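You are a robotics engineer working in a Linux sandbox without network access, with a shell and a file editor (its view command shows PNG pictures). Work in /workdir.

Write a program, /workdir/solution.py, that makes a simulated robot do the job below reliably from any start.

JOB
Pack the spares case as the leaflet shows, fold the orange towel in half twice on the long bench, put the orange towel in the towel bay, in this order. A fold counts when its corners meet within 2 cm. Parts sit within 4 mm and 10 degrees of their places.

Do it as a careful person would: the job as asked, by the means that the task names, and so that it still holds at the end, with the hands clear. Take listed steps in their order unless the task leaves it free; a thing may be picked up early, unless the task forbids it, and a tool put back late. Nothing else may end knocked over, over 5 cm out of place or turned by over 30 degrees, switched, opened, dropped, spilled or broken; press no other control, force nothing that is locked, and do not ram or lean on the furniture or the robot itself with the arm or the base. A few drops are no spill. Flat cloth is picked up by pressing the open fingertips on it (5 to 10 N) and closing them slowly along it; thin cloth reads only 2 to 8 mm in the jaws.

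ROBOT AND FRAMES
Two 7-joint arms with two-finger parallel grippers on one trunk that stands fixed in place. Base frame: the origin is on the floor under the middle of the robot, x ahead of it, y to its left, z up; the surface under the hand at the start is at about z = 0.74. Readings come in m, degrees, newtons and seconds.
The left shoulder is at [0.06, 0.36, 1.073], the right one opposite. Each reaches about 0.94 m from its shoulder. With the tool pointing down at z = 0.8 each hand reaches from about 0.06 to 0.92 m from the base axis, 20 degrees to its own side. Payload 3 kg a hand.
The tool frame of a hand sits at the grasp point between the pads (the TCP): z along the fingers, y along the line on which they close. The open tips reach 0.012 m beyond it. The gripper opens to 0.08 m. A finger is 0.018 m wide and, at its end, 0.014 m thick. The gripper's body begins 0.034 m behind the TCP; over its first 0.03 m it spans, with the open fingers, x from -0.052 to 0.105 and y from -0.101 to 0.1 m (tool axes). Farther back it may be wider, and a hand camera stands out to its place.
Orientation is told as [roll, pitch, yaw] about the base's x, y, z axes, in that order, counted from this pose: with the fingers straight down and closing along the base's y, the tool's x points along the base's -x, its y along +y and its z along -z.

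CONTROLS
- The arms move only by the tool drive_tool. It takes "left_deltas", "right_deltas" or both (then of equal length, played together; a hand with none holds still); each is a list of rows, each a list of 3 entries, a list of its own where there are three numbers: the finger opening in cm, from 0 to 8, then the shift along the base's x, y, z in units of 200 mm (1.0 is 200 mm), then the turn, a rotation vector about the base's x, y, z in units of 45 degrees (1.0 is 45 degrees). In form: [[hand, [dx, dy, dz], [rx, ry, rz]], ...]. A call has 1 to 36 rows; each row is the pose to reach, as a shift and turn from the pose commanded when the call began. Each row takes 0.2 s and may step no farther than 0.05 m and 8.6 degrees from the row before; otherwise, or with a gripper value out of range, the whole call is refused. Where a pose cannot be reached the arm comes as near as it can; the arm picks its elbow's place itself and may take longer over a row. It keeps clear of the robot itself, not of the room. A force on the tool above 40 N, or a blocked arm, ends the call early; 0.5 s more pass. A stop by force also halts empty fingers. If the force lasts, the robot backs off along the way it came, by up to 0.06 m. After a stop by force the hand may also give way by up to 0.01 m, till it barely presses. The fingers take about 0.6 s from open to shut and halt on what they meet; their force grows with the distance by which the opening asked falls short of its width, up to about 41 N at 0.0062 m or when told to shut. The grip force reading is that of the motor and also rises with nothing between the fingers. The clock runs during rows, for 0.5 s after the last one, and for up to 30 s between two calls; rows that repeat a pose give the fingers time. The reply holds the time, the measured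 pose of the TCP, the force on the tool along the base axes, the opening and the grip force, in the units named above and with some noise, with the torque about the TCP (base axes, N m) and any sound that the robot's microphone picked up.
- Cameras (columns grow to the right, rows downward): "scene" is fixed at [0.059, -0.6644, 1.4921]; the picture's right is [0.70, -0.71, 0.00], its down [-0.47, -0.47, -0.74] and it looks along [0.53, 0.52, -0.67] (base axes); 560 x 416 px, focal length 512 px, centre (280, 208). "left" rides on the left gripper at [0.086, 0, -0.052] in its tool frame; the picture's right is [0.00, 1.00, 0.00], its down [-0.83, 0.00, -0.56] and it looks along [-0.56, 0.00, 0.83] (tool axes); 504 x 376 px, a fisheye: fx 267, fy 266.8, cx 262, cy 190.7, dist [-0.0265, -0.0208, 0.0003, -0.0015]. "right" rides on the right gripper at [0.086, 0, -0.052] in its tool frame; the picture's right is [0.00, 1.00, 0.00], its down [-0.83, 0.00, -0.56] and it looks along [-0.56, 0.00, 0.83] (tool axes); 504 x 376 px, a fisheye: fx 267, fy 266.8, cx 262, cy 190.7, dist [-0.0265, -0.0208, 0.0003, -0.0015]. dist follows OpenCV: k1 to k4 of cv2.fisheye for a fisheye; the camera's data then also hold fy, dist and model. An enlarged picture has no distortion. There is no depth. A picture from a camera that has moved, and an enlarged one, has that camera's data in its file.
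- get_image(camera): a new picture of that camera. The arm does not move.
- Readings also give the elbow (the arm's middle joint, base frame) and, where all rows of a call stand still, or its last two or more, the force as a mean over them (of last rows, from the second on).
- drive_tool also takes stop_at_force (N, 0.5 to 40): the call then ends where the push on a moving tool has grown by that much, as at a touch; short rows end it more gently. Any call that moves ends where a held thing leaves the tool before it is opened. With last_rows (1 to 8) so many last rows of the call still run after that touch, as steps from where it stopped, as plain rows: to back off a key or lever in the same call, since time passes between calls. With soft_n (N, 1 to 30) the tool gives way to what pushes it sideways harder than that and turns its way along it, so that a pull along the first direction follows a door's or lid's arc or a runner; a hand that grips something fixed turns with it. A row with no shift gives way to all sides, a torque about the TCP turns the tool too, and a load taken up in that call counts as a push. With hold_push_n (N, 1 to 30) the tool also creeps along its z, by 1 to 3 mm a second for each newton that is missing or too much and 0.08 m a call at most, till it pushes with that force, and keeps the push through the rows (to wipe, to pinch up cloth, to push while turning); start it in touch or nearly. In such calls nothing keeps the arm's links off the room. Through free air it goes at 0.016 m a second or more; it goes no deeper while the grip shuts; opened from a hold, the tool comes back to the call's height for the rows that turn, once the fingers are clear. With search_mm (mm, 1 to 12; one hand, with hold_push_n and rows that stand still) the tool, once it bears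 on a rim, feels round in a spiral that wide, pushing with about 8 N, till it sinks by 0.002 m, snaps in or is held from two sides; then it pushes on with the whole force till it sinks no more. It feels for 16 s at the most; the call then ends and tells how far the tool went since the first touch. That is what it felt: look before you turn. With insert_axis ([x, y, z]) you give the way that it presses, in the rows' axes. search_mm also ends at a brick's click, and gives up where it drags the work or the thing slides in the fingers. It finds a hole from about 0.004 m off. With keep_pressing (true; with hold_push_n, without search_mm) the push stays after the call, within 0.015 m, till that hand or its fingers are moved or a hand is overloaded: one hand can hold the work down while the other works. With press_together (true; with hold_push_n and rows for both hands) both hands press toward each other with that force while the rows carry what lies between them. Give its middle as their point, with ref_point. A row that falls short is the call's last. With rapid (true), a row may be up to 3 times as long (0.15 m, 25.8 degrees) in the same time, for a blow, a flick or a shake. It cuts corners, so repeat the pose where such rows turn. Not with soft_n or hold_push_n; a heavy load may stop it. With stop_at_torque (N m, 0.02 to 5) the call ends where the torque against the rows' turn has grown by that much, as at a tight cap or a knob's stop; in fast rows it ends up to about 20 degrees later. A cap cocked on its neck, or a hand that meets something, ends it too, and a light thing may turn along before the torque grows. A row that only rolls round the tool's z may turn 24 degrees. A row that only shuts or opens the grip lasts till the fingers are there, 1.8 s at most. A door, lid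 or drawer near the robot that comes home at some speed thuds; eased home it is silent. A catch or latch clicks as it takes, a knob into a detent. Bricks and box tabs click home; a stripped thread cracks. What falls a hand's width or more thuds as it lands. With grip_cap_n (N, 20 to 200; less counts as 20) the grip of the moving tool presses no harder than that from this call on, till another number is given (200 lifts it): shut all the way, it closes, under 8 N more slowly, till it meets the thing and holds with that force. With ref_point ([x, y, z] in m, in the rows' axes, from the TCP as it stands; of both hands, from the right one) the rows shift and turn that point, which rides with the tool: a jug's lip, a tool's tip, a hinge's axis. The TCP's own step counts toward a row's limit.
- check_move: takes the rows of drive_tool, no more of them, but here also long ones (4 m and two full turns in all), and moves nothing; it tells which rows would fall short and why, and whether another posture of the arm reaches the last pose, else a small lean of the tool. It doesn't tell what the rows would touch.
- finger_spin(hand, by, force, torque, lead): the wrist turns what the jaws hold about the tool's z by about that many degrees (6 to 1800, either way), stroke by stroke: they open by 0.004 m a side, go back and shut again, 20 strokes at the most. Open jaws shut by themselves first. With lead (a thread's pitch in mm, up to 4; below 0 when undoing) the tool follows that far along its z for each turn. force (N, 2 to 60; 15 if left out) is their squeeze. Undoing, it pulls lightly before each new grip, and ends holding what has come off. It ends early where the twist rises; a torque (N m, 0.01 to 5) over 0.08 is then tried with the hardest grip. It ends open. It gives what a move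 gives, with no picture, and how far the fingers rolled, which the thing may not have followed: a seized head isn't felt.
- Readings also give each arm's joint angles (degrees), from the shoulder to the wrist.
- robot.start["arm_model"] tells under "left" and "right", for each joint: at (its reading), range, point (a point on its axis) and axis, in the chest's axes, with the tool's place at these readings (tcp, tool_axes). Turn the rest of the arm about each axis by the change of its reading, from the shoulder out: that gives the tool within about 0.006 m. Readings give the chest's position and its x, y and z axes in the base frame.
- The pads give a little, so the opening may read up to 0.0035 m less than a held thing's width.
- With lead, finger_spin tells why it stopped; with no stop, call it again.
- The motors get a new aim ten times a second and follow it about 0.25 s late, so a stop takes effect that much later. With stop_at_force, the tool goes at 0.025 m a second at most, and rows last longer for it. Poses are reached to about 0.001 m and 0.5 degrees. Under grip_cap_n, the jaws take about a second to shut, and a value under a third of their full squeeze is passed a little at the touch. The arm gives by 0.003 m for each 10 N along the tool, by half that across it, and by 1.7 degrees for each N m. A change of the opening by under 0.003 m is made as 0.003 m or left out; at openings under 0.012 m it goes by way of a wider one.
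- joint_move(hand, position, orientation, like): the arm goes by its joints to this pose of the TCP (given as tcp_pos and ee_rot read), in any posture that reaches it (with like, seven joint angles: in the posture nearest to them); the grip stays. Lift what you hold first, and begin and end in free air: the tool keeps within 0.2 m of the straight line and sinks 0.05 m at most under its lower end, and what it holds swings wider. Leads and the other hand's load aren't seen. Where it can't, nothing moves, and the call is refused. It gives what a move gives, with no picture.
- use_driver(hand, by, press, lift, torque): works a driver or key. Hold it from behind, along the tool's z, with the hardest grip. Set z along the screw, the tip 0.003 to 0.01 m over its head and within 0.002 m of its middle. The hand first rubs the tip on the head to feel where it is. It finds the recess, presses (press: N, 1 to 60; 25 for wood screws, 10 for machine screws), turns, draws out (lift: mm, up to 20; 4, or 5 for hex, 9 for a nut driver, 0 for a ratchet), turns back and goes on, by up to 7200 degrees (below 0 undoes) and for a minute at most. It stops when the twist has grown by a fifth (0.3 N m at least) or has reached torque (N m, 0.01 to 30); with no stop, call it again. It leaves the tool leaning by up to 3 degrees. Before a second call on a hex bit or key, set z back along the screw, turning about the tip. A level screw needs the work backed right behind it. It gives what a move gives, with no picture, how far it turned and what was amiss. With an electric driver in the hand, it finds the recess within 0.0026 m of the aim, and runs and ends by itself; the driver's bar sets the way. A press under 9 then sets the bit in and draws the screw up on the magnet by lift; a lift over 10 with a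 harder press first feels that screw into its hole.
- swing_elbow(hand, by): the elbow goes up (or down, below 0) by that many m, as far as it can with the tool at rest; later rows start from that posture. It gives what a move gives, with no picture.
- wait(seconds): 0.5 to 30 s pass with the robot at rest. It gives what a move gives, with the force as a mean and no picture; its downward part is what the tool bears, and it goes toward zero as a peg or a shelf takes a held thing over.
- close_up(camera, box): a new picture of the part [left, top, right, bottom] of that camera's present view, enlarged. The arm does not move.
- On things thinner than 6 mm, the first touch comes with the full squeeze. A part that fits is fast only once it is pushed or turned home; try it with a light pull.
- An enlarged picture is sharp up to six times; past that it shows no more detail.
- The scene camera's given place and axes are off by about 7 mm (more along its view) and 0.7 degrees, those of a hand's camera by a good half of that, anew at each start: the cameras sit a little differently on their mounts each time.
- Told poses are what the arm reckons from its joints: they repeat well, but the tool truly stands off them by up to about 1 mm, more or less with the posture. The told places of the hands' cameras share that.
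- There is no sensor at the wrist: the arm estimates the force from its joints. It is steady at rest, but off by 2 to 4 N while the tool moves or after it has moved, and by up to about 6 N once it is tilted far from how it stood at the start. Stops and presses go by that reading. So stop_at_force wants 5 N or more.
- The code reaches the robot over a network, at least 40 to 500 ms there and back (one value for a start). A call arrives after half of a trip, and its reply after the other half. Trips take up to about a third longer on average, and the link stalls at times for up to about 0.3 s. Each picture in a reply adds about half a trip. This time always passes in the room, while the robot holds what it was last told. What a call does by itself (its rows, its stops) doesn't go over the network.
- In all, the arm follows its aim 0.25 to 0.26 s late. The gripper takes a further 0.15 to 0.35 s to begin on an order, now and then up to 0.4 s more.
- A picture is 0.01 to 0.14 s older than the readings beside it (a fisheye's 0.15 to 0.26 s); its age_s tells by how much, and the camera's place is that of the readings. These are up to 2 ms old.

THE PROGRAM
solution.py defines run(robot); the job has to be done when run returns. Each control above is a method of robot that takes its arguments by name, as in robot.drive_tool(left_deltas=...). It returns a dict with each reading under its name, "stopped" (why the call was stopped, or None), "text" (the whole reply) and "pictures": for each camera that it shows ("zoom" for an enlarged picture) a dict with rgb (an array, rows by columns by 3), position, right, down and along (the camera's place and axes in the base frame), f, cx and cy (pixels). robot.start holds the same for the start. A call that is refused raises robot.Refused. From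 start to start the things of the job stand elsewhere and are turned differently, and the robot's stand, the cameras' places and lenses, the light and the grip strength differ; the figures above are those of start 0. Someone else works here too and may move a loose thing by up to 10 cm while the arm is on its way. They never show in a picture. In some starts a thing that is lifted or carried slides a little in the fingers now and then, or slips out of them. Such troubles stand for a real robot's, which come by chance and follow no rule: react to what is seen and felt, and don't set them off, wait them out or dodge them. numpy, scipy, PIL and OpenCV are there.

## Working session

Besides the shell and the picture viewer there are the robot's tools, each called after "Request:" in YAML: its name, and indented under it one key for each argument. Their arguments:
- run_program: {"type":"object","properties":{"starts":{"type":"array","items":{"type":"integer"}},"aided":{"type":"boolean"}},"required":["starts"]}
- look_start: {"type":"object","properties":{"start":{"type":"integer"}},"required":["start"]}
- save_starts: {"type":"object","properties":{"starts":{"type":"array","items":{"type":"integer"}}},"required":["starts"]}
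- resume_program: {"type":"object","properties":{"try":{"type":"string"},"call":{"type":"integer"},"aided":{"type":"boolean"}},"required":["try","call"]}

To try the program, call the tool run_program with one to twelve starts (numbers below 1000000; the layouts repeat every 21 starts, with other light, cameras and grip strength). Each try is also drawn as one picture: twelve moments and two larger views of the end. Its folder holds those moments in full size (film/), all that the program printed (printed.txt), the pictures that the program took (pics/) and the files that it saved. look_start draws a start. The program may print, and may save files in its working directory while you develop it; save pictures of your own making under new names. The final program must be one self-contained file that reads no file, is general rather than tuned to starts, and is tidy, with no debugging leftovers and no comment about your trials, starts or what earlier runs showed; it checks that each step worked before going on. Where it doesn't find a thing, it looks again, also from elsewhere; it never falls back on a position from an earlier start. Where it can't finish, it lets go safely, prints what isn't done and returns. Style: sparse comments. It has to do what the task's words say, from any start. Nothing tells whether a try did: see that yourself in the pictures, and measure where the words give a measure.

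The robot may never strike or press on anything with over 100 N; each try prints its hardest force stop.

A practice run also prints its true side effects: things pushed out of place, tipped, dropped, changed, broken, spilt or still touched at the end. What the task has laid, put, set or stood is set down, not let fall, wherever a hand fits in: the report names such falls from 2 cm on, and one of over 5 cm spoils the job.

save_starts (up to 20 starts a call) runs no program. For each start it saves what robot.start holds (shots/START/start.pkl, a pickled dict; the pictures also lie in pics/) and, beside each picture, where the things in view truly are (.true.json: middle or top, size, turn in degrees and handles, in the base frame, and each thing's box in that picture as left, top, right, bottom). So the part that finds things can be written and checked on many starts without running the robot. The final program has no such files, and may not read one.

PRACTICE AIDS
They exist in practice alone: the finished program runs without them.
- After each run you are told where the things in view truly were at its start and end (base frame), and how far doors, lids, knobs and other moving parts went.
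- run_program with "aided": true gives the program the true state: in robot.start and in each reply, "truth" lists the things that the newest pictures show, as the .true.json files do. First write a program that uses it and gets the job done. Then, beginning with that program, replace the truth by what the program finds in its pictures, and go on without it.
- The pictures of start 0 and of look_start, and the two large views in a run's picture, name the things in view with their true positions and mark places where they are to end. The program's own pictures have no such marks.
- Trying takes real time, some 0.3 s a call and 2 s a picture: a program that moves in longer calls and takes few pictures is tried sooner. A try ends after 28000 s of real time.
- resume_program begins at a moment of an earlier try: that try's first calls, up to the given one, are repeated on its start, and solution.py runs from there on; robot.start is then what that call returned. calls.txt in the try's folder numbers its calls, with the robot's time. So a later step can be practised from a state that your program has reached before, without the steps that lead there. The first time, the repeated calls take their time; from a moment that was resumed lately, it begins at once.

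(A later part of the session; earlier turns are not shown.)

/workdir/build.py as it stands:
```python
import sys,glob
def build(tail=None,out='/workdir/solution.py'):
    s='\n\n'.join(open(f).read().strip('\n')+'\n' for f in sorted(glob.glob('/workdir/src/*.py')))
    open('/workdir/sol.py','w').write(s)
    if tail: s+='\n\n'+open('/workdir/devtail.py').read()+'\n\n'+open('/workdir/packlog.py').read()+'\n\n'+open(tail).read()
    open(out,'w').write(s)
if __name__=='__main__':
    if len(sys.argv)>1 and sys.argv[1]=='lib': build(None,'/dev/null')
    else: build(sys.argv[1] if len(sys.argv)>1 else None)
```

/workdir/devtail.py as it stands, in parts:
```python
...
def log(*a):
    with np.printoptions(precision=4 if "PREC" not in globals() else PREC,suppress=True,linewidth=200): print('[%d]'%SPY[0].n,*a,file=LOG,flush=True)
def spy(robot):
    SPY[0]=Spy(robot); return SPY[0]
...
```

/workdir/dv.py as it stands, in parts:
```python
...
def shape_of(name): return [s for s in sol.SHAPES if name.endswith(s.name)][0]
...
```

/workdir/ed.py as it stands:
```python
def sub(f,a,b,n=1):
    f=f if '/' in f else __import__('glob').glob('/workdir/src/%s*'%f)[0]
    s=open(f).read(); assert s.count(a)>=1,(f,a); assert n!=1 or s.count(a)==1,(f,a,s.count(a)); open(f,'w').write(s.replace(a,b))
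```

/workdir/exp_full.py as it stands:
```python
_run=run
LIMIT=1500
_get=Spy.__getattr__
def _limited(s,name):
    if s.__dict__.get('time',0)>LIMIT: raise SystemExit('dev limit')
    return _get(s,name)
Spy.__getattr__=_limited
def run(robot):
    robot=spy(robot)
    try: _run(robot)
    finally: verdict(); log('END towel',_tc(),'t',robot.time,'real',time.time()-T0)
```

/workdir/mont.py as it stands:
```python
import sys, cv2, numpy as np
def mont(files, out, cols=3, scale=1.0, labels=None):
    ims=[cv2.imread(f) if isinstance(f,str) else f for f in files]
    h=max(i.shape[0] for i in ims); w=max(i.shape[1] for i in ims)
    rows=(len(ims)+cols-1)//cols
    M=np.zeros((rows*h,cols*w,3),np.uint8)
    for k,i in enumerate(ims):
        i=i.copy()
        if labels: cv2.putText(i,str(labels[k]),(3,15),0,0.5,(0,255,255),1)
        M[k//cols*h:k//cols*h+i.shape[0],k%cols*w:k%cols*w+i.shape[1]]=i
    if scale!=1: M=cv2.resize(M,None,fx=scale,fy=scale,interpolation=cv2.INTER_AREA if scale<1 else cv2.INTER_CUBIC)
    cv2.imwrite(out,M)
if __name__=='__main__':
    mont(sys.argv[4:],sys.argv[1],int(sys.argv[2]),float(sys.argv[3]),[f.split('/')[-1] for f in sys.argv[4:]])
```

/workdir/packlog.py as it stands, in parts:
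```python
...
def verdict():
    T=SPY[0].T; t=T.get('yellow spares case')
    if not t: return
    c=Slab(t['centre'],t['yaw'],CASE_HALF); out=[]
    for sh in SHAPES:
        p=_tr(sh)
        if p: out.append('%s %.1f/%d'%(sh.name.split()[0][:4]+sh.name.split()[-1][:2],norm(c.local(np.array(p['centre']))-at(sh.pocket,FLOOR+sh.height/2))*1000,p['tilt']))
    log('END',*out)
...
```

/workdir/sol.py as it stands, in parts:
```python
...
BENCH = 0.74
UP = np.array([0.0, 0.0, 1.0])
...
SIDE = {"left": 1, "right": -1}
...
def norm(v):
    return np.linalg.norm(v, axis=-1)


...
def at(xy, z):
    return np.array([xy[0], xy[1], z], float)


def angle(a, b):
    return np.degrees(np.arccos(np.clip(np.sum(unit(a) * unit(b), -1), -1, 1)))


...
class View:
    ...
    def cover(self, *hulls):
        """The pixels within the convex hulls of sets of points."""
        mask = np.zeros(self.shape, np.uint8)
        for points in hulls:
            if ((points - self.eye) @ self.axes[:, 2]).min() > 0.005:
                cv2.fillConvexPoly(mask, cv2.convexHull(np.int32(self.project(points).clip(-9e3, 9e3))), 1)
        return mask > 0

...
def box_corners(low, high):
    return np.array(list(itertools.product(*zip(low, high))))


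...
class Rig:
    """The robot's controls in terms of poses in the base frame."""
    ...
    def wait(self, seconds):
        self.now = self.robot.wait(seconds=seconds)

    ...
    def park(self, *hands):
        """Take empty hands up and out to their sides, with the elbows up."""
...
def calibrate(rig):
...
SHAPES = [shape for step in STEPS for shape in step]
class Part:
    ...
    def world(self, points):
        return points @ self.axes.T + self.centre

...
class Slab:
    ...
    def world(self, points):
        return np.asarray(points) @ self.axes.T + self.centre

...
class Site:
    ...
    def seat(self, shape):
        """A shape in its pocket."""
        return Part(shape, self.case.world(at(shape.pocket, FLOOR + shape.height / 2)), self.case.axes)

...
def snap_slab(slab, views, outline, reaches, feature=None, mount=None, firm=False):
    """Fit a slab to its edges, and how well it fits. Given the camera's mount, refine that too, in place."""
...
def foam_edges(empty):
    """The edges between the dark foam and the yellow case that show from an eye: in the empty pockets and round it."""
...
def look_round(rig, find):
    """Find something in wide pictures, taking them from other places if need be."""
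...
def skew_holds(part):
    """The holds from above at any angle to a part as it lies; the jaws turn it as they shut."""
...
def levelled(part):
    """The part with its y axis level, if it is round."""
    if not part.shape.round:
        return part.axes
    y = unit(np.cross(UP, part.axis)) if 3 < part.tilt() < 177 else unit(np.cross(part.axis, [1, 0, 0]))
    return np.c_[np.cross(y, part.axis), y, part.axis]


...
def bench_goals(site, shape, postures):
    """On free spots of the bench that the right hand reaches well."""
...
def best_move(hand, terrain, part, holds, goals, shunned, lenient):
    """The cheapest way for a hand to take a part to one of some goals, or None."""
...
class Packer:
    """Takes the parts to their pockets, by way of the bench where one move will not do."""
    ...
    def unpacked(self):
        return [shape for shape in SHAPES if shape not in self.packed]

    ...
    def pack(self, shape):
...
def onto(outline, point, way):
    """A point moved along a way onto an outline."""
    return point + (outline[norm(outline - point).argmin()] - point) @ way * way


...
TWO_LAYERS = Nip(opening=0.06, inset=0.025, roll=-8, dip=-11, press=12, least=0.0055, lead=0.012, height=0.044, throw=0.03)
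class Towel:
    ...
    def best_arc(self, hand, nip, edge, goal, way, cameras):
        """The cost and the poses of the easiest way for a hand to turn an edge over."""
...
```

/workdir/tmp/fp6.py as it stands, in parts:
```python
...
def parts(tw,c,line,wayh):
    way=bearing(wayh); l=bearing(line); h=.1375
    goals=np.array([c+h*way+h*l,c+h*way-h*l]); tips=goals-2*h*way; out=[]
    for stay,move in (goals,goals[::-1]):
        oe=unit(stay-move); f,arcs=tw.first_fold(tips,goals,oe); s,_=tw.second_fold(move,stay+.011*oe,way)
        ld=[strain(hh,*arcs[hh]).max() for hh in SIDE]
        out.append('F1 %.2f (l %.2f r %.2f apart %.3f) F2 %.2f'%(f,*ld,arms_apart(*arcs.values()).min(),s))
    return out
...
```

```bash
cd /workdir; cat > exp_p3.py <<'EOF'
def run(robot):
    robot=spy(robot); rig=Rig(robot); rig.park(*SIDE); 
    robot.start={**robot.wait(seconds=.5),'pictures':robot.start['pictures']}
    try: calibrate(rig)
    except Exception as e: log('cal',e)
    site=look_round(rig,find_site); pk=Packer(rig,site); sh=shape_of('valve stopper')
    for s in SHAPES:
        if s is not sh: site.parts[s]=site.seat(s); pk.set_down.add(s); pk.packed.add(s)
    pk.last_seen[sh]=np.array([.76,-.27,.76])
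    global plan_move
    pm=plan_move; n=[0]
    def forced(site,terrain,part,shunned):
        n[0]+=1
        if n[0]>1: return pm(site,terrain,part,shunned)
        H=skew_holds(part); H=H[np.abs(np.abs(H.R[:,2,1])-.6)<.2]
        m=best_move('right',terrain,part,H,bench_goals(site,sh,[levelled(part)]),[],True); log('forced',m and (m.cost,m.girth,m.pose)); return m
    plan_move=forced
    pk.pack(sh); verdict()
EOF
python3 build.py exp_p3.py; cat src/15_calibrate.py | head -60; grep -n "def shape_of" -A3 src/*.py dv.py; python3 tmp/names.py sol.py
```

```text
# ---------------------------------------------------------------- calibrating the hand cameras on the fingers

# Straight edges of a finger as its camera sees them: two ends each, in mm, y outward from the pad's face.
FINGER_EDGES = np.array([
    [[7.35, 2.0, 10.4], [7.4, 13.0, 10.45]],
    [[-8.7, 2.0, -5.7], [-8.75, 9.0, -5.8]],
    [[8.35, 9.4, -4.5], [8.3, 9.4, 7.0]],
    [[8.55, 14.45, -4.5], [8.55, 14.35, 7.0]],
    [[-7.35, 8.05, -5.8], [7.65, 8.25, -5.75]],
    [[8.9, 16.5, -7.5], [10.0, 24.55, -21.3]],
    [[-9.3, 10.55, -7.75], [-10.3, 19.45, -22.5]],
]) / 1000


def finger_outline(view):
    p, R = view.tool
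    t = np.linspace(0, 1, 10)[:, None]
    start, run = FINGER_EDGES[:, :1], np.diff(FINGER_EDGES, axis=1)
    points = (start + t * run).reshape(-1, 3) + [0, view.opening / 2, 0]
    tangents = np.repeat(unit(run[:, 0]), len(t), axis=0)
    return np.r_[points, points * [1, -1, 1]] @ R.T + p, np.r_[tangents, tangents * [1, -1, 1]] @ R.T


def fit_mount(views):
    """The error of a camera's told place and axes, and how well the fingers bear it out."""
    shifts = np.array(list(itertools.product(np.arange(-0.012, 0.0121, 0.0012), repeat=3)))
    score = np.zeros(len(shifts))
    for view in views:
        view.remount(np.zeros(6))
        view.hidden[:] = False
        points, tangents = (a[::3] for a in finger_outline(view))
        normals = unit(view.project(points + 1e-4 * tangents) - view.project(points))[:, ::-1] * [1, -1]
        soft = cv2.GaussianBlur(view.colour(), (0, 0), 2.0)
        pixels = view.project(points - (shifts @ view.axes.T)[:, None])
        a, b = view.sample(soft, pixels + 3 * normals), view.sample(soft, pixels - 3 * normals)
        score += np.minimum(norm(a - b) / (0.12 + 0.5 * (a + b).mean(-1)), 0.6).mean(1)

    def project(x, view, points):
        view.remount(x)
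        return view.project(points)

    mount, support = snap(np.r_[shifts[score.argmax()], 0, 0, 0], views,
                          lambda x, view: (*finger_outline(view), 0.105), project,
                          [0.002, 0.0015, 0.001, 0.0007], lambda x: np.r_[x[:3] / 0.004, x[3:] / 0.004])
    return mount, mean_support(support)


def calibrate(rig):
    views = {hand: [] for hand in SIDE}
    for opening in (0.08, 0.045, 0.01):
        rig.set_grip(SIDE, [opening] * 4)
        for hand in SIDE:
            p, R = rig.pose(hand)
            views[hand].append(rig.look(hand, p - 0.008 * R[:, 2], opening / 2 + 0.028))
    rig.set_grip(SIDE, [0.08] * 3)
    for hand in SIDE:
        rig.mount[hand], _ = fit_mount(views[hand])
dv.py:16:def shape_of(name): return [s for s in sol.SHAPES if name.endswith(s.name)][0]
dv.py-17-def overlay(part,v,size=200,half=None,draw=True):
dv.py-18-    d=sol.norm(v.eye-part.centre); half=half or max(part.shape.height/2,part.shape.radius)*1.25+.004; h=v.focal[0]*half/d
dv.py-19-    u=v.project(part.centre); k=size/2/h
undefined set()
unused [] set() set()
long [1345, 1381, 1433, 1492, 1803, 1849, 1875, 2571, 2589]
```

```bash
cd /workdir; sed -i "s/sh=shape_of('valve stopper')/sh=SHAPES[7]/" exp_p3.py; python3 build.py exp_p3.py; for n in 1345 1381 1433 1492 1803 1849 1875 2571 2589; do sed -n ${n}p sol.py; done
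```

```text
    shifts = np.array([x * level - z * UP for x in np.arange(-0.006, 0.0061, 0.001) for z in np.arange(-0.004, 0.02, 0.0008)])
            view.hidden = view.hidden | view.cover(*[part.world(rings[i:i + 2].reshape(-1, 3)) for i in range(len(rings) - 1)])
            pieces += [site.leaflet.world(box_corners([-0.225, foot + 0.134 * t, 0], [0.225, 0.11, BENCH + 0.007 + 0.265 * t]))
        [0] if shape.round else [0, 90], pitches, np.arange(0.008, shape.height + 0.009, 0.002) - shape.height / 2, asides))).T
        stops = [(at(middle[0], max(height, (start[0][2] + hover) / 2)), middle[1]), (at(end[0], max(height, hover)), end[1])]
        if not found or shape in self.packed or norm(found.centre - part.centre) > 0.006 or angle(found.axis, part.axis) > 12:
        case, support = snap_slab(site.case, [view], foam_edges(self.unpacked()), [0.003, 0.002, 0.0015], yellowness, firm=True)
        plans = [(*self.best_arc(hand, TWO_LAYERS, onto(outline, tip + inset, way), goal + inset, way, [inset, -inset]), hand)
                    plans.append((max(first, second, 0.8) + 0.05 * min(first, second) + wavy, (arcs, np.array([stay, move]))))
```

Request:
resume_program:
  try: "103_start16"
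  call: 255
  aided: true

```text
start 16: the program ran to its end; ended at 839 s after 109 calls; force stops 0; side effects: none; picture: runs/104_start16/film.png
truly, at the start (base frame, m): yellow spares case middle [0.51, -0.507, 0.755], turned 90.0 degrees; green grease pot middle [0.536, 0.052, 0.761], turned -146.0 degrees; orange seal pot middle [0.414, 0.132, 0.768], turned 7.0 degrees; blue line spool middle [0.453, 0.214, 0.761], turned 170.0 degrees; teal defog bottle middle [0.306, 0.207, 0.782], turned 87.0 degrees; marker beacon middle [0.637, 0.22, 0.751], turned -88.0 degrees; black valve stopper middle [0.267, 0.029, 0.755], turned -143.0 degrees; brass valve insert middle [0.272, 0.123, 0.751], turned 96.0 degrees; pink mouthpiece middle [0.468, 0.127, 0.767], turned -103.0 degrees; purple torch battery middle [0.589, 0.146, 0.78], turned -104.0 degrees; inflator nipple middle [0.551, 0.197, 0.769], turned 147.0 degrees; orange towel middle [0.524, -0.127, 0.763], its own corners [[0.509, -0.172, 0.743], [0.442, -0.101, 0.754], [0.468, -0.04, 0.777], [0.569, -0.219, 0.747]], 27% lying open; long bench top [0.649, -0.69, 0.74], turned -90.0 degrees; towel bay top [0.428, -0.507, 0.745], turned 90.0 degrees; spares board middle [0.453, 0.143, 0.748], turned -88.0 degrees; spares leaflet middle [0.878, -0.266, 0.873], turned -100.0 degrees
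truly, at the end (base frame, m): yellow spares case middle [0.509, -0.506, 0.755], turned 90.0 degrees; green grease pot middle [0.551, -0.568, 0.761], turned -145.0 degrees; orange seal pot middle [0.551, -0.507, 0.765], turned 9.0 degrees; blue line spool middle [0.552, -0.446, 0.758], turned 169.0 degrees; teal defog bottle middle [0.608, -0.502, 0.779], turned 50.0 degrees; marker beacon middle [0.607, -0.444, 0.776], turned -118.0 degrees; black valve stopper middle [0.654, -0.533, 0.76], turned 53.0 degrees; brass valve insert middle [0.656, -0.482, 0.757], turned -19.0 degrees; pink mouthpiece middle [0.608, -0.564, 0.764], turned -90.0 degrees; purple torch battery middle [0.588, 0.147, 0.78], turned -104.0 degrees; inflator nipple middle [0.551, 0.197, 0.769], turned 147.0 degrees; orange towel middle [0.524, -0.127, 0.763], its own corners [[0.509, -0.172, 0.743], [0.442, -0.101, 0.754], [0.468, -0.04, 0.777], [0.569, -0.219, 0.747]], 27% lying open; long bench top [0.649, -0.69, 0.74], turned -90.0 degrees; towel bay top [0.427, -0.506, 0.745], turned 90.0 degrees; spares leaflet middle [0.878, -0.266, 0.873], turned -100.0 degrees
```

```bash
cd /workdir; cut -c1-220 runs/104_start16/log.txt
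```

```text
[28]   case sup 0.45 shift [-0.7  0.6] -0.75 [ 1.2 -0.2]
[28] SEARCH valve stopper
[34]   find valve stopper valve stopper c[ 0.7604 -0.2726  0.754 ] tilt 79.7 sc 0.75 con 0.62 m 0.48 odds -0.05 sup 0.71 | err [ 0.4 -1.6 -0. ] ttilt 76
[34] forced (np.float64(0.49060779249298164), np.float64(0.03438730094125922), (array([ 0.7583, -0.2739,  0.7618]), array([[-0.9448,  0.2588,  0.2008],
       [ 0.2532,  0.9659, -0.0538],
       [-0.2079, -0.    , -0.9781]])))
[36]   confirm valve stopper c[ 0.7593 -0.2712  0.7539] tilt 77.5 sc 0.45 con 0.53 m -0.02 odds -0.05 sup 0.93 | err [-0.7 -0.2 -0.1] ttilt 76
[36]   find valve stopper None
[36]   not picked 39.5
[36] SEARCH valve stopper
[42]   find valve stopper valve stopper c[ 0.7605 -0.2726  0.7545] tilt 80.7 sc 0.77 con 0.64 m 0.48 odds -0.05 sup 0.72 | err [ 0.5 -1.6  0.5] ttilt 76
[42] PLAN t=672 valve stopper right cost 0.44 hold [12.  0. 16.] pitch 111 w 29.2 bench [ 0.758 -0.274  0.766] [ 0.401 -0.021  0.766]
[44]   confirm valve stopper c[ 0.7595 -0.2716  0.7543] tilt 76.4 sc 0.88 con 0.61 m 0.88 odds -0.05 sup 0.83 | err [-0.5 -0.6  0.3] ttilt 76
[46]   picked 27.7
[50]   held valve stopper c[ 0.4005 -0.0206  0.7601] tilt 89.7 sup 0.00 | err [-0.5 -0.6  0.1] ttilt 90 shift(tool) [-0.1  0.7  0.5] swing 0.2 con 0.64
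[52]   lower left 4.3 [-2.1, 0.7, 1.2] stopped in row 5 (right hand): the force on the tool changed by as muc
[54]   placed valve stopper c[ 0.4001 -0.0192  0.7545] tilt 90.0 sup 0.00 | err [ 1.1 -0.2 -0.5] ttilt 90
[54] PLAN t=705 valve stopper left cost 0.20 hold [-4.  0. 20.] pitch -90 w 29.2 bench [ 0.404 -0.022  0.758] [0.681 0.035 0.758]
[57]   confirm valve stopper c[ 0.3992 -0.0207  0.7546] tilt 90.9 sc 0.84 con 0.62 m 0.67 odds -0.05 sup 0.85 | err [ 0.2 -1.7 -0.4] ttilt 90
[59]   picked 28.2
[61] TROUBLE in place : a move was cut short (stopped in row 3 (left hand): the held thing left the tool; the commanded pose is now the measured one)
[63] SEARCH valve stopper
[70]   find valve stopper valve stopper c[ 0.4138 -0.0154  0.7536] tilt 88.6 sc 0.86 con 0.65 m 0.67 odds -0.05 sup 0.73 | err [-0.2 -0.4 -1.4] ttilt 90
[70] PLAN t=746 valve stopper left cost 0.21 hold [-6.  0. 20.] pitch -90 w 29.2 bench [ 0.417 -0.019  0.76 ] [0.681 0.035 0.76 ]
[73]   confirm valve stopper c[ 0.4139 -0.0155  0.7551] tilt 91.7 sc 0.86 con 0.62 m 0.74 odds -0.05 sup 0.86 | err [-0.1 -0.5  0.1] ttilt 90
[75]   picked 28.2
[79]   held valve stopper c[0.6796 0.0407 0.7603] tilt 90.3 sup 0.00 | err [ 0.6 -0.3  0.3] ttilt 89 shift(tool) [0.3 0.1 0.3] swing 0.1 con 0.60
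[81]   lower left 3.8 [1.4, 0.9, 0.9] stopped in row 4 (left hand): the force on the tool changed by as much
[83]   placed valve stopper c[0.6802 0.0408 0.7545] tilt 90.0 sup 0.00 | err [ 2.2  0.8 -0.5] ttilt 90
[83] PLAN t=781 valve stopper right cost 0.16 hold [ 6.  0. 24.] pitch 55 w 29.2 bench [0.682 0.032 0.761] [ 0.395 -0.016  0.764]
[86]   confirm valve stopper c[0.6778 0.0391 0.7547] tilt 89.0 sc 0.91 con 0.63 m 0.84 odds -0.05 sup 0.83 | err [-0.2 -0.9 -0.3] ttilt 90
[88]   picked 28.2
[92]   held valve stopper c[ 0.3994 -0.0191  0.7577] tilt 0.9 sup 0.00 | err [-0.6 -0.1 -2.3] ttilt 1 shift(tool) [-3.2  0.3  1.8] swing 1.1 con 0.51
[94]   lower left 4.4 [-3.4, 0.8, 2.6] stopped in row 4 (right hand): the force on the tool changed by as muc
[96]   placed valve stopper c[ 0.3999 -0.0202  0.755 ] tilt 0.2 sup 0.00 | err [-0.1 -0.2  0. ] ttilt 0
[96] PLAN t=814 valve stopper right cost 0.52 hold [ 0.  0. 30.] pitch 0 w 29.2 case [ 0.4  -0.02  0.77] [ 0.655 -0.533  0.781]
[98]   confirm valve stopper c[ 0.4005 -0.0212  0.7554] tilt 0.1 sc 0.90 con 0.64 m 0.66 odds 0.00 sup 0.90 | err [ 0.5 -1.2  0.4] ttilt 0
[100]   picked 28.2
[104]   held valve stopper c[ 0.6549 -0.5334  0.7783] tilt 0.2 sup 0.00 | err [ 0.9 -1.4  0.3] ttilt 0 shift(tool) [ 0.3  0.6 -0.2] swing 0.1 con 0.49
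[105]   case sup 0.68 shift [0.7 0.3] -0.01 [1.9 0.1]
[108]   placed valve stopper c[ 0.6556 -0.5326  0.76  ] tilt 0.0 sup 0.00 | err [1.6 0.4 0. ] ttilt 0
[109]   confirm valve stopper c[ 0.6546 -0.5338  0.7601] tilt 0.1 sc 0.54 con 0.54 m 0.15 odds -0.05 sup 0.88 | err [ 0.6 -0.8  0.1] ttilt 0
[109] PACKED valve stopper t=838
[109] END linesp 2.0/0 sealpo 1.4/0 greapo 1.0/0 moutmo 2.1/0 markbe 1.0/0 defobo 2.9/0 valvin 2.2/0 valvst 2.0/0 inflni 643.3/0 torcba 724.0/0
```

```bash
cd /workdir; cat > tmp/e4.py <<'EOF'
import sys; sys.path.insert(0,'/workdir')
from ed import sub
sub('40',"""    shifts = np.array([x * level - z * UP for x in np.arange(-0.006, 0.0061, 0.001) for z in np.arange(-0.004, 0.02, 0.0008)])
""","""    shifts = np.array([x * level - z * UP for x in np.arange(-0.006, 0.0061, 0.001)
                       for z in np.arange(-0.004, 0.02, 0.0008)])
""")
sub('40',"""            view.hidden = view.hidden | view.cover(*[part.world(rings[i:i + 2].reshape(-1, 3)) for i in range(len(rings) - 1)])
""","""            pieces = [part.world(rings[i:i + 2].reshape(-1, 3)) for i in range(len(rings) - 1)]
            view.hidden = view.hidden | view.cover(*pieces)
""")
sub('50',"""            pieces += [site.leaflet.world(box_corners([-0.225, foot + 0.134 * t, 0], [0.225, 0.11, BENCH + 0.007 + 0.265 * t]))
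                       for t in np.linspace(0, 1, 40)]
""","""            pieces += [site.leaflet.world(box_corners([-0.225, foot + y, 0], [0.225, 0.11, BENCH + z]))
                       for y, z in np.linspace([0, 0.007], [0.134, 0.272], 40)]
""")
sub('50',"""    yaw, pitch, level, aside = np.array(list(itertools.product(
        [0] if shape.round else [0, 90], pitches, np.arange(0.008, shape.height + 0.009, 0.002) - shape.height / 2, asides))).T
""","""    yaws, levels = [0] if shape.round else [0, 90], np.arange(0.008, shape.height + 0.009, 0.002) - shape.height / 2
    yaw, pitch, level, aside = np.array(list(itertools.product(yaws, pitches, levels, asides))).T
""")
sub('55',"""        stops = [(at(middle[0], max(height, (start[0][2] + hover) / 2)), middle[1]), (at(end[0], max(height, hover)), end[1])]
""","""        stops = [(at(p, max(height, z)), R) for (p, R), z in ((middle, (start[0][2] + hover) / 2), (end, hover))]
""")
sub('55',"""        if not found or shape in self.packed or norm(found.centre - part.centre) > 0.006 or angle(found.axis, part.axis) > 12:
            return None
""","""        if not found or shape in self.packed:
            return None
        if norm(found.centre - part.centre) > 0.006 or angle(found.axis, part.axis) > 12:
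            return None
""")
sub('55',"""        case, support = snap_slab(site.case, [view], foam_edges(self.unpacked()), [0.003, 0.002, 0.0015], yellowness, firm=True)
""","""        edges = foam_edges(self.unpacked())
        case, support = snap_slab(site.case, [view], edges, [0.003, 0.002, 0.0015], yellowness, firm=True)
""")
sub('70',"""        plans = [(*self.best_arc(hand, TWO_LAYERS, onto(outline, tip + inset, way), goal + inset, way, [inset, -inset]), hand)
                 for hand in SIDE]
""","""        edge = onto(outline, tip + inset, way)
        plans = [(*self.best_arc(hand, TWO_LAYERS, edge, goal + inset, way, [inset, -inset]), hand) for hand in SIDE]
""")
sub('70',"""                    plans.append((max(first, second, 0.8) + 0.05 * min(first, second) + wavy, (arcs, np.array([stay, move]))))
""","""                    cost = max(first, second, 0.8) + 0.05 * min(first, second) + wavy
                    plans.append((cost, (arcs, np.array([stay, move]))))
""")
EOF
python3 tmp/e4.py; python3 build.py lib; python3 tmp/names.py sol.py; cat src/60_cloth.py; sed -i 's/^LIMIT=1500/LIMIT=1700/' exp_full.py
```

```text
undefined set()
unused [] set() set()
long []
# ---------------------------------------------------------------- seeing the towel

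EDGE, LAYER, INSET = 0.275, 0.006, 0.02


def sides(corners):
    return norm(corners - np.roll(corners, 1, axis=0))


def onto(outline, point, way):
    """A point moved along a way onto an outline."""
    return point + (outline[norm(outline - point).argmin()] - point) @ way * way


class Corner:
    """A tip of the towel's outline: the directions and lengths of its two edges, and how like a real corner it is."""

    def __init__(self, point, ways, lengths=(0, 0), score=1):
        self.point, self.lengths, self.score = at(point, BENCH), lengths, score
        self.ways = ways if np.cross(*ways)[2] > 0 else ways[::-1]

    def hold(self, k):
        """A spot to pinch, and the way of the edge along which the ridge is to run; it won't rise across the weave."""
        return self.point + INSET * self.ways[k] + 0.031 * self.ways[1 - k], self.ways[k]


class Cloth:
    """The towel from above: its outline, and its height over the bench from the parallax of its weave."""
    CELL, HALF, PITCH = 0.00125, 0.27, 0.002

    def __init__(self, views, middle, level):
        self.views = views
        steps = np.arange(-self.HALF, self.HALF, self.CELL)
        self.origin = middle[:2] - self.HALF
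        self.xy = np.dstack(np.meshgrid(middle[0] + steps, middle[1] + steps))
        woods, weaves = [], []
        for view in views:
            pixels = view.project(self.plane(level))
            self.cast = wood_tone(view.sample(view.tone(), pixels)[view.sees(pixels)])
            wood = norm((view.tone() - self.cast)[..., :2]) < 0.1
            plain = ndimage.binary_erosion(self.orange(view), iterations=3) | ndimage.binary_erosion(wood, iterations=5)
            grey = np.log(np.float32(view.rgb).mean(-1) + 5)
            weaves.append(np.tanh((blur(grey, 0.7) - blur(grey, 2.2)) / 0.015) * (plain & ~view.hidden))
            woods.append(wood)
        self.align([weave * self.orange(view) for weave, view in zip(weaves, views)], level)
        self.mask, self.outline = self.silhouette(views, level)
        seen = self.seen(views, level)
        self.whole = not (ndimage.binary_dilation(self.mask, iterations=3) & ~ndimage.binary_erosion(seen.any(0))).any()
        self.centre = at(self.xy[self.mask].mean(0), BENCH)
        bench = (seen & (self.laid(views, woods, level) > 0.5)).all(0)
        self.height = self.relief(weaves, ndimage.binary_erosion(bench, iterations=16))
        self.corners = self.find_corners()

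    def orange(self, view):
        if "orange" not in view.maps:
            tone = view.tone() - self.cast
            view.maps["orange"] = (tone[..., 0] > 0.15) & (tone[..., 1] < 0.05) & (tone[..., 1] > -0.75)
        return view.maps["orange"]

    def plane(self, height):
        return np.dstack([self.xy, np.full(self.xy.shape[:2], BENCH + height)])

    def laid(self, views, images, level):
        """An image for each view, laid on a plane."""
        plane = self.plane(level)
        return np.array([view.sample(np.float32(image), view.project(plane)) for view, image in zip(views, images)])

    def seen(self, views, level):
        return np.array([view.sees(view.project(self.plane(level))) for view in views])

    def silhouette(self, views, level):
        """The towel's mask and outline, if its edge lies at this level."""
        seen = self.seen(views, level)
        mask = np.uint8((seen * self.laid(views, map(self.orange, views), level)).sum(0) > 0.6 * seen.sum(0))
        mask = cv2.morphologyEx(mask, cv2.MORPH_OPEN, np.ones((3, 3)))
        contour = max(cv2.findContours(mask, cv2.RETR_EXTERNAL, cv2.CHAIN_APPROX_NONE)[0], key=cv2.contourArea, default=None)
        if contour is None or cv2.contourArea(contour) * self.CELL ** 2 < 0.002:
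            raise Trouble("the towel is not in sight")
        return cv2.drawContours(0 * mask, [contour], 0, 1, -1) > 0, self.trace(self.origin + contour[:, 0] * self.CELL)

    def align(self, weaves, level):
        """Shift the cameras a little, so that the weave moves only along the lines between them."""
        views, layers = self.views, self.laid(self.views, weaves, level)
        rows, errors = np.zeros((3, 3, 3)), []
        for row, (i, j) in zip(rows, itertools.combinations(range(3), 2)):
            match = cv2.matchTemplate(layers[i], layers[j][16:-16, 16:-16], cv2.TM_CCORR)
            match = cv2.resize(match, None, fx=5, fy=5, interpolation=cv2.INTER_CUBIC)
            shift = at((np.array(cv2.minMaxLoc(match)[3]) - 82) / 5 * self.CELL, 0)
            row[j] = unit(np.cross(UP, views[j].eye - views[i].eye))
            row[i] = -row[j]
            errors.append(shift @ row[j])
        if np.abs(errors).max() < 0.007:
            for view, shift in zip(views, np.linalg.lstsq(rows.reshape(3, 9), errors)[0].reshape(3, 3)):
                view.eye = view.eye + shift

    def trace(self, points):
        """Evenly spaced points, anticlockwise."""
        if cv2.contourArea(np.float32(points), True) < 0:
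            points = points[::-1]
        points = ndimage.gaussian_filter1d(points, 1.2, axis=0, mode="wrap")
        run = np.r_[0, np.cumsum(norm(np.diff(points, axis=0)))]
        even = np.arange(0, run[-1], self.PITCH)
        return np.c_[np.interp(even, run, points[:, 0]), np.interp(even, run, points[:, 1]), np.full(len(even), BENCH)]

    def relief(self, weaves, wood):
        levels = np.arange(-0.008, 0.052, 0.0015)
        match = []
        for level in levels:
            layers = self.laid(self.views, weaves, level)
            power = sum(layer ** 2 for layer in layers)
            agreement = blur(sum(layers) ** 2 - power, 3.2) / (blur(power, 3.2) + 0.05)
            match.append(agreement + 0.7 * blur(agreement, 8))
        match = np.array(match)
        fine = np.arange(levels[0], 0.008, 0.0002)
        on_wood = ndimage.map_coordinates(match[:, wood].sum(1), [(fine - levels[0]) / 0.0015])
        return ndimage.median_filter(levels[match.argmax(0)], 5) - fine[on_wood.argmax()]

    def read(self, grid, points):
        cells = np.rint((np.asarray(points)[..., :2] - self.origin) / self.CELL).astype(int).clip(0, len(grid) - 1)
        return grid[cells[..., 1], cells[..., 0]]

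    def find_corners(self):
        line = self.outline
        ahead, behind = (unit(np.roll(line, -k, axis=0) - line) for k in (11, -11))
        tip = np.where(np.cross(ahead, behind)[:, 2] > 0, angle(ahead, behind), 180)
        corners = []
        for i in np.nonzero((tip < 128) & (tip == ndimage.minimum_filter1d(tip, 17, mode="wrap")))[0]:
            edges = [line[(i + sign * np.arange(140)) % len(line)] for sign in (1, -1)]
            ways = [unit(side[13:20].mean(0) - side[3:8].mean(0)) for side in edges]
            point = line[i] - 0.001 * unit(ways[0] + ways[1])
            lengths, rough = [], 0
            for side, way in zip(edges, ways):
                along = unit(side[8:] - side[:-8])
                bent = angle(along[2:], unit(side[10:] - point)) > 28
                lengths.append(norm(side[(bent.argmax() if bent.any() else 130) + 6] - point))
                rough += np.abs((side[2:20] - point) @ np.cross(UP, way)).mean()
            patch = [point + a * ways[0] + b * ways[1] for a in (0.01, 0.02, 0.03) for b in (0.01, 0.02, 0.03)]
            thick = max(np.median(self.read(self.height, patch)) - 0.007, 0)
            score = np.exp(-((angle(*ways) - 90) / 20) ** 2 - (rough / 0.006) ** 2) / (1 + (thick / 0.005) ** 2)
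            corners.append(Corner(point, ways, lengths, score))
        return corners

    def quad(self):
        """Corners of the four straight sides that fit the outline, and how far the outline strays from them."""
        line = self.outline[:, :2]
        box = cv2.boxPoints(cv2.minAreaRect(np.float32(line))).astype(float)
        lines = []
        for a, b in zip(box, np.roll(box, -1, axis=0)):
            along = unit(b - a)
            run, off = (line - a) @ along / norm(b - a), np.abs((line - a) @ [-along[1], along[0]])
            near = line[(run > 0.1) & (run < 0.9) & (off < 0.03)]
            if len(near) < 10:
                return np.c_[box, np.full(4, BENCH)], 1.0
            vx, vy, x, y = cv2.fitLine(np.float32(near), cv2.DIST_L1, 0, 1e-4, 1e-3).ravel()
            lines.append([-vy, vx, vx * y - vy * x])
        lines = np.array(lines, float)
        corners = np.array([np.linalg.lstsq(lines[[i - 1, i], :2], lines[[i - 1, i], 2])[0] for i in range(4)])
        stray = max(norm(line - corners[:, None]).min(1).max(), np.abs(line @ lines[:, :2].T - lines[:, 2]).min(1).max())
        return np.c_[corners, np.full(4, BENCH)], stray

    def oblong(self, short, long):
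        """Whether the outline is a fair rectangle of about this size."""
        corners, stray = self.quad()
        lengths = np.sort(sides(corners))
        return stray < 0.02 and np.abs(lengths - [short, short, long, long]).max() < 0.028

    def square(self):
        """The four tips of the towel if it lies flat, else None."""
        corners, stray = self.quad()
        if stray < 0.014 and len(self.corners) > 3:
            tips = np.array([corner.point for corner in self.corners])
            tips = tips[norm(tips - corners[:, None]).argmin(1)]
            if norm(tips - corners).max() < 0.018 and sides(tips).min() > 0.925 * EDGE:
                return tips
        return None

    def tips(self, above, ways, level, expected):
        """The tips at the corner that two ways point to, reckoned along them, from the lowest to the topmost.

        There is a view from straight above, and the top layer should lie at a level. Tips that stick out are measured;
        the others are taken to be where they are expected, which may depend on the top one.
        """
        rim = self.silhouette([above], level)[1] @ ways.T
        near = norm(rim - rim[rim.sum(1).argmax()])
        bulge = sum(unit(rim - np.roll(rim, k, axis=0)) for k in (3, -3)).sum(1)
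        shown = rim[(bulge > 0.9) & (bulge == ndimage.maximum_filter1d(bulge, 5, mode="wrap")) & (near < 0.04)] + 0.001
        rim = np.r_[rim[near < 0.032] - 0.001, shown]
        top, outer = self.top_tip(above, ways, level, rim), rim.max(0)
        own = norm(shown - top) < 0.0055
        if own.any():
            top = shown[norm(shown - top).argmin()]
        lower = np.minimum(expected(top), outer)
        for i, k in zip(*linear_sum_assignment(norm(lower[:, None] - shown[~own]) ** 2)):
            lower[i] = shown[~own][k]
        for k in np.nonzero(outer > np.maximum(top + 0.004, lower.max(0) + 0.002))[0]:
            lower[lower[:, k].argmax(), k] = outer[k]
        return np.r_[lower, [top]]

    def top_tip(self, above, ways, level, rim):
        patch, height = np.array(list(itertools.product((0.006, 0.011, 0.016), repeat=2))), level
        for _ in range(2):
            top = rim.max(0)
            for k in (0, 1, 0):
                top[k] = rim[:, k].max()
                top[k] -= self.top_edge(above, at(top @ ways, BENCH + height), -ways[k], -ways[1 - k]) + 0.001
            height = np.median(self.read(self.height, (top - patch) @ ways)) - LAYER / 2
            height = np.clip(height, level - LAYER, level + 0.025)
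        # Where too few layers lie, the top one ends farther in.
        return top - 0.04 * (np.median(self.read(self.height, (top - patch - 0.01) @ ways)) < 0.85 * level)

    def top_edge(self, above, origin, inward, along):
        """How far inward from a point the edge of the top layer lies: the first sharp line met on the way out."""
        depths, slants = np.arange(0.052, -0.016, -0.0005), np.linspace(-0.35, 0.35, 15)
        run = np.linspace(0.006, 0.034, 40)
        points = origin + (depths[:, None] + slants[:, None, None] * run)[..., None] * inward + run[:, None] * along
        power = 0
        for view in (*self.views, above):
            tone = view.sample(view.tone(), view.project(points)).mean(2)
            fine, broad = (ndimage.gaussian_filter1d(tone, width, axis=1, order=1) for width in (1.2, 3))
            power += ndimage.maximum_filter1d(((fine - broad) ** 2).sum(-1), 3, axis=1)
        strength = np.sqrt(power.max(0))
        peaks = (strength == ndimage.maximum_filter1d(strength, 11)) & (strength > 4 * np.percentile(strength, 35))
        return max(depths[peaks & (depths < 0.043) & (depths > -0.005)], default=-0.001)
```

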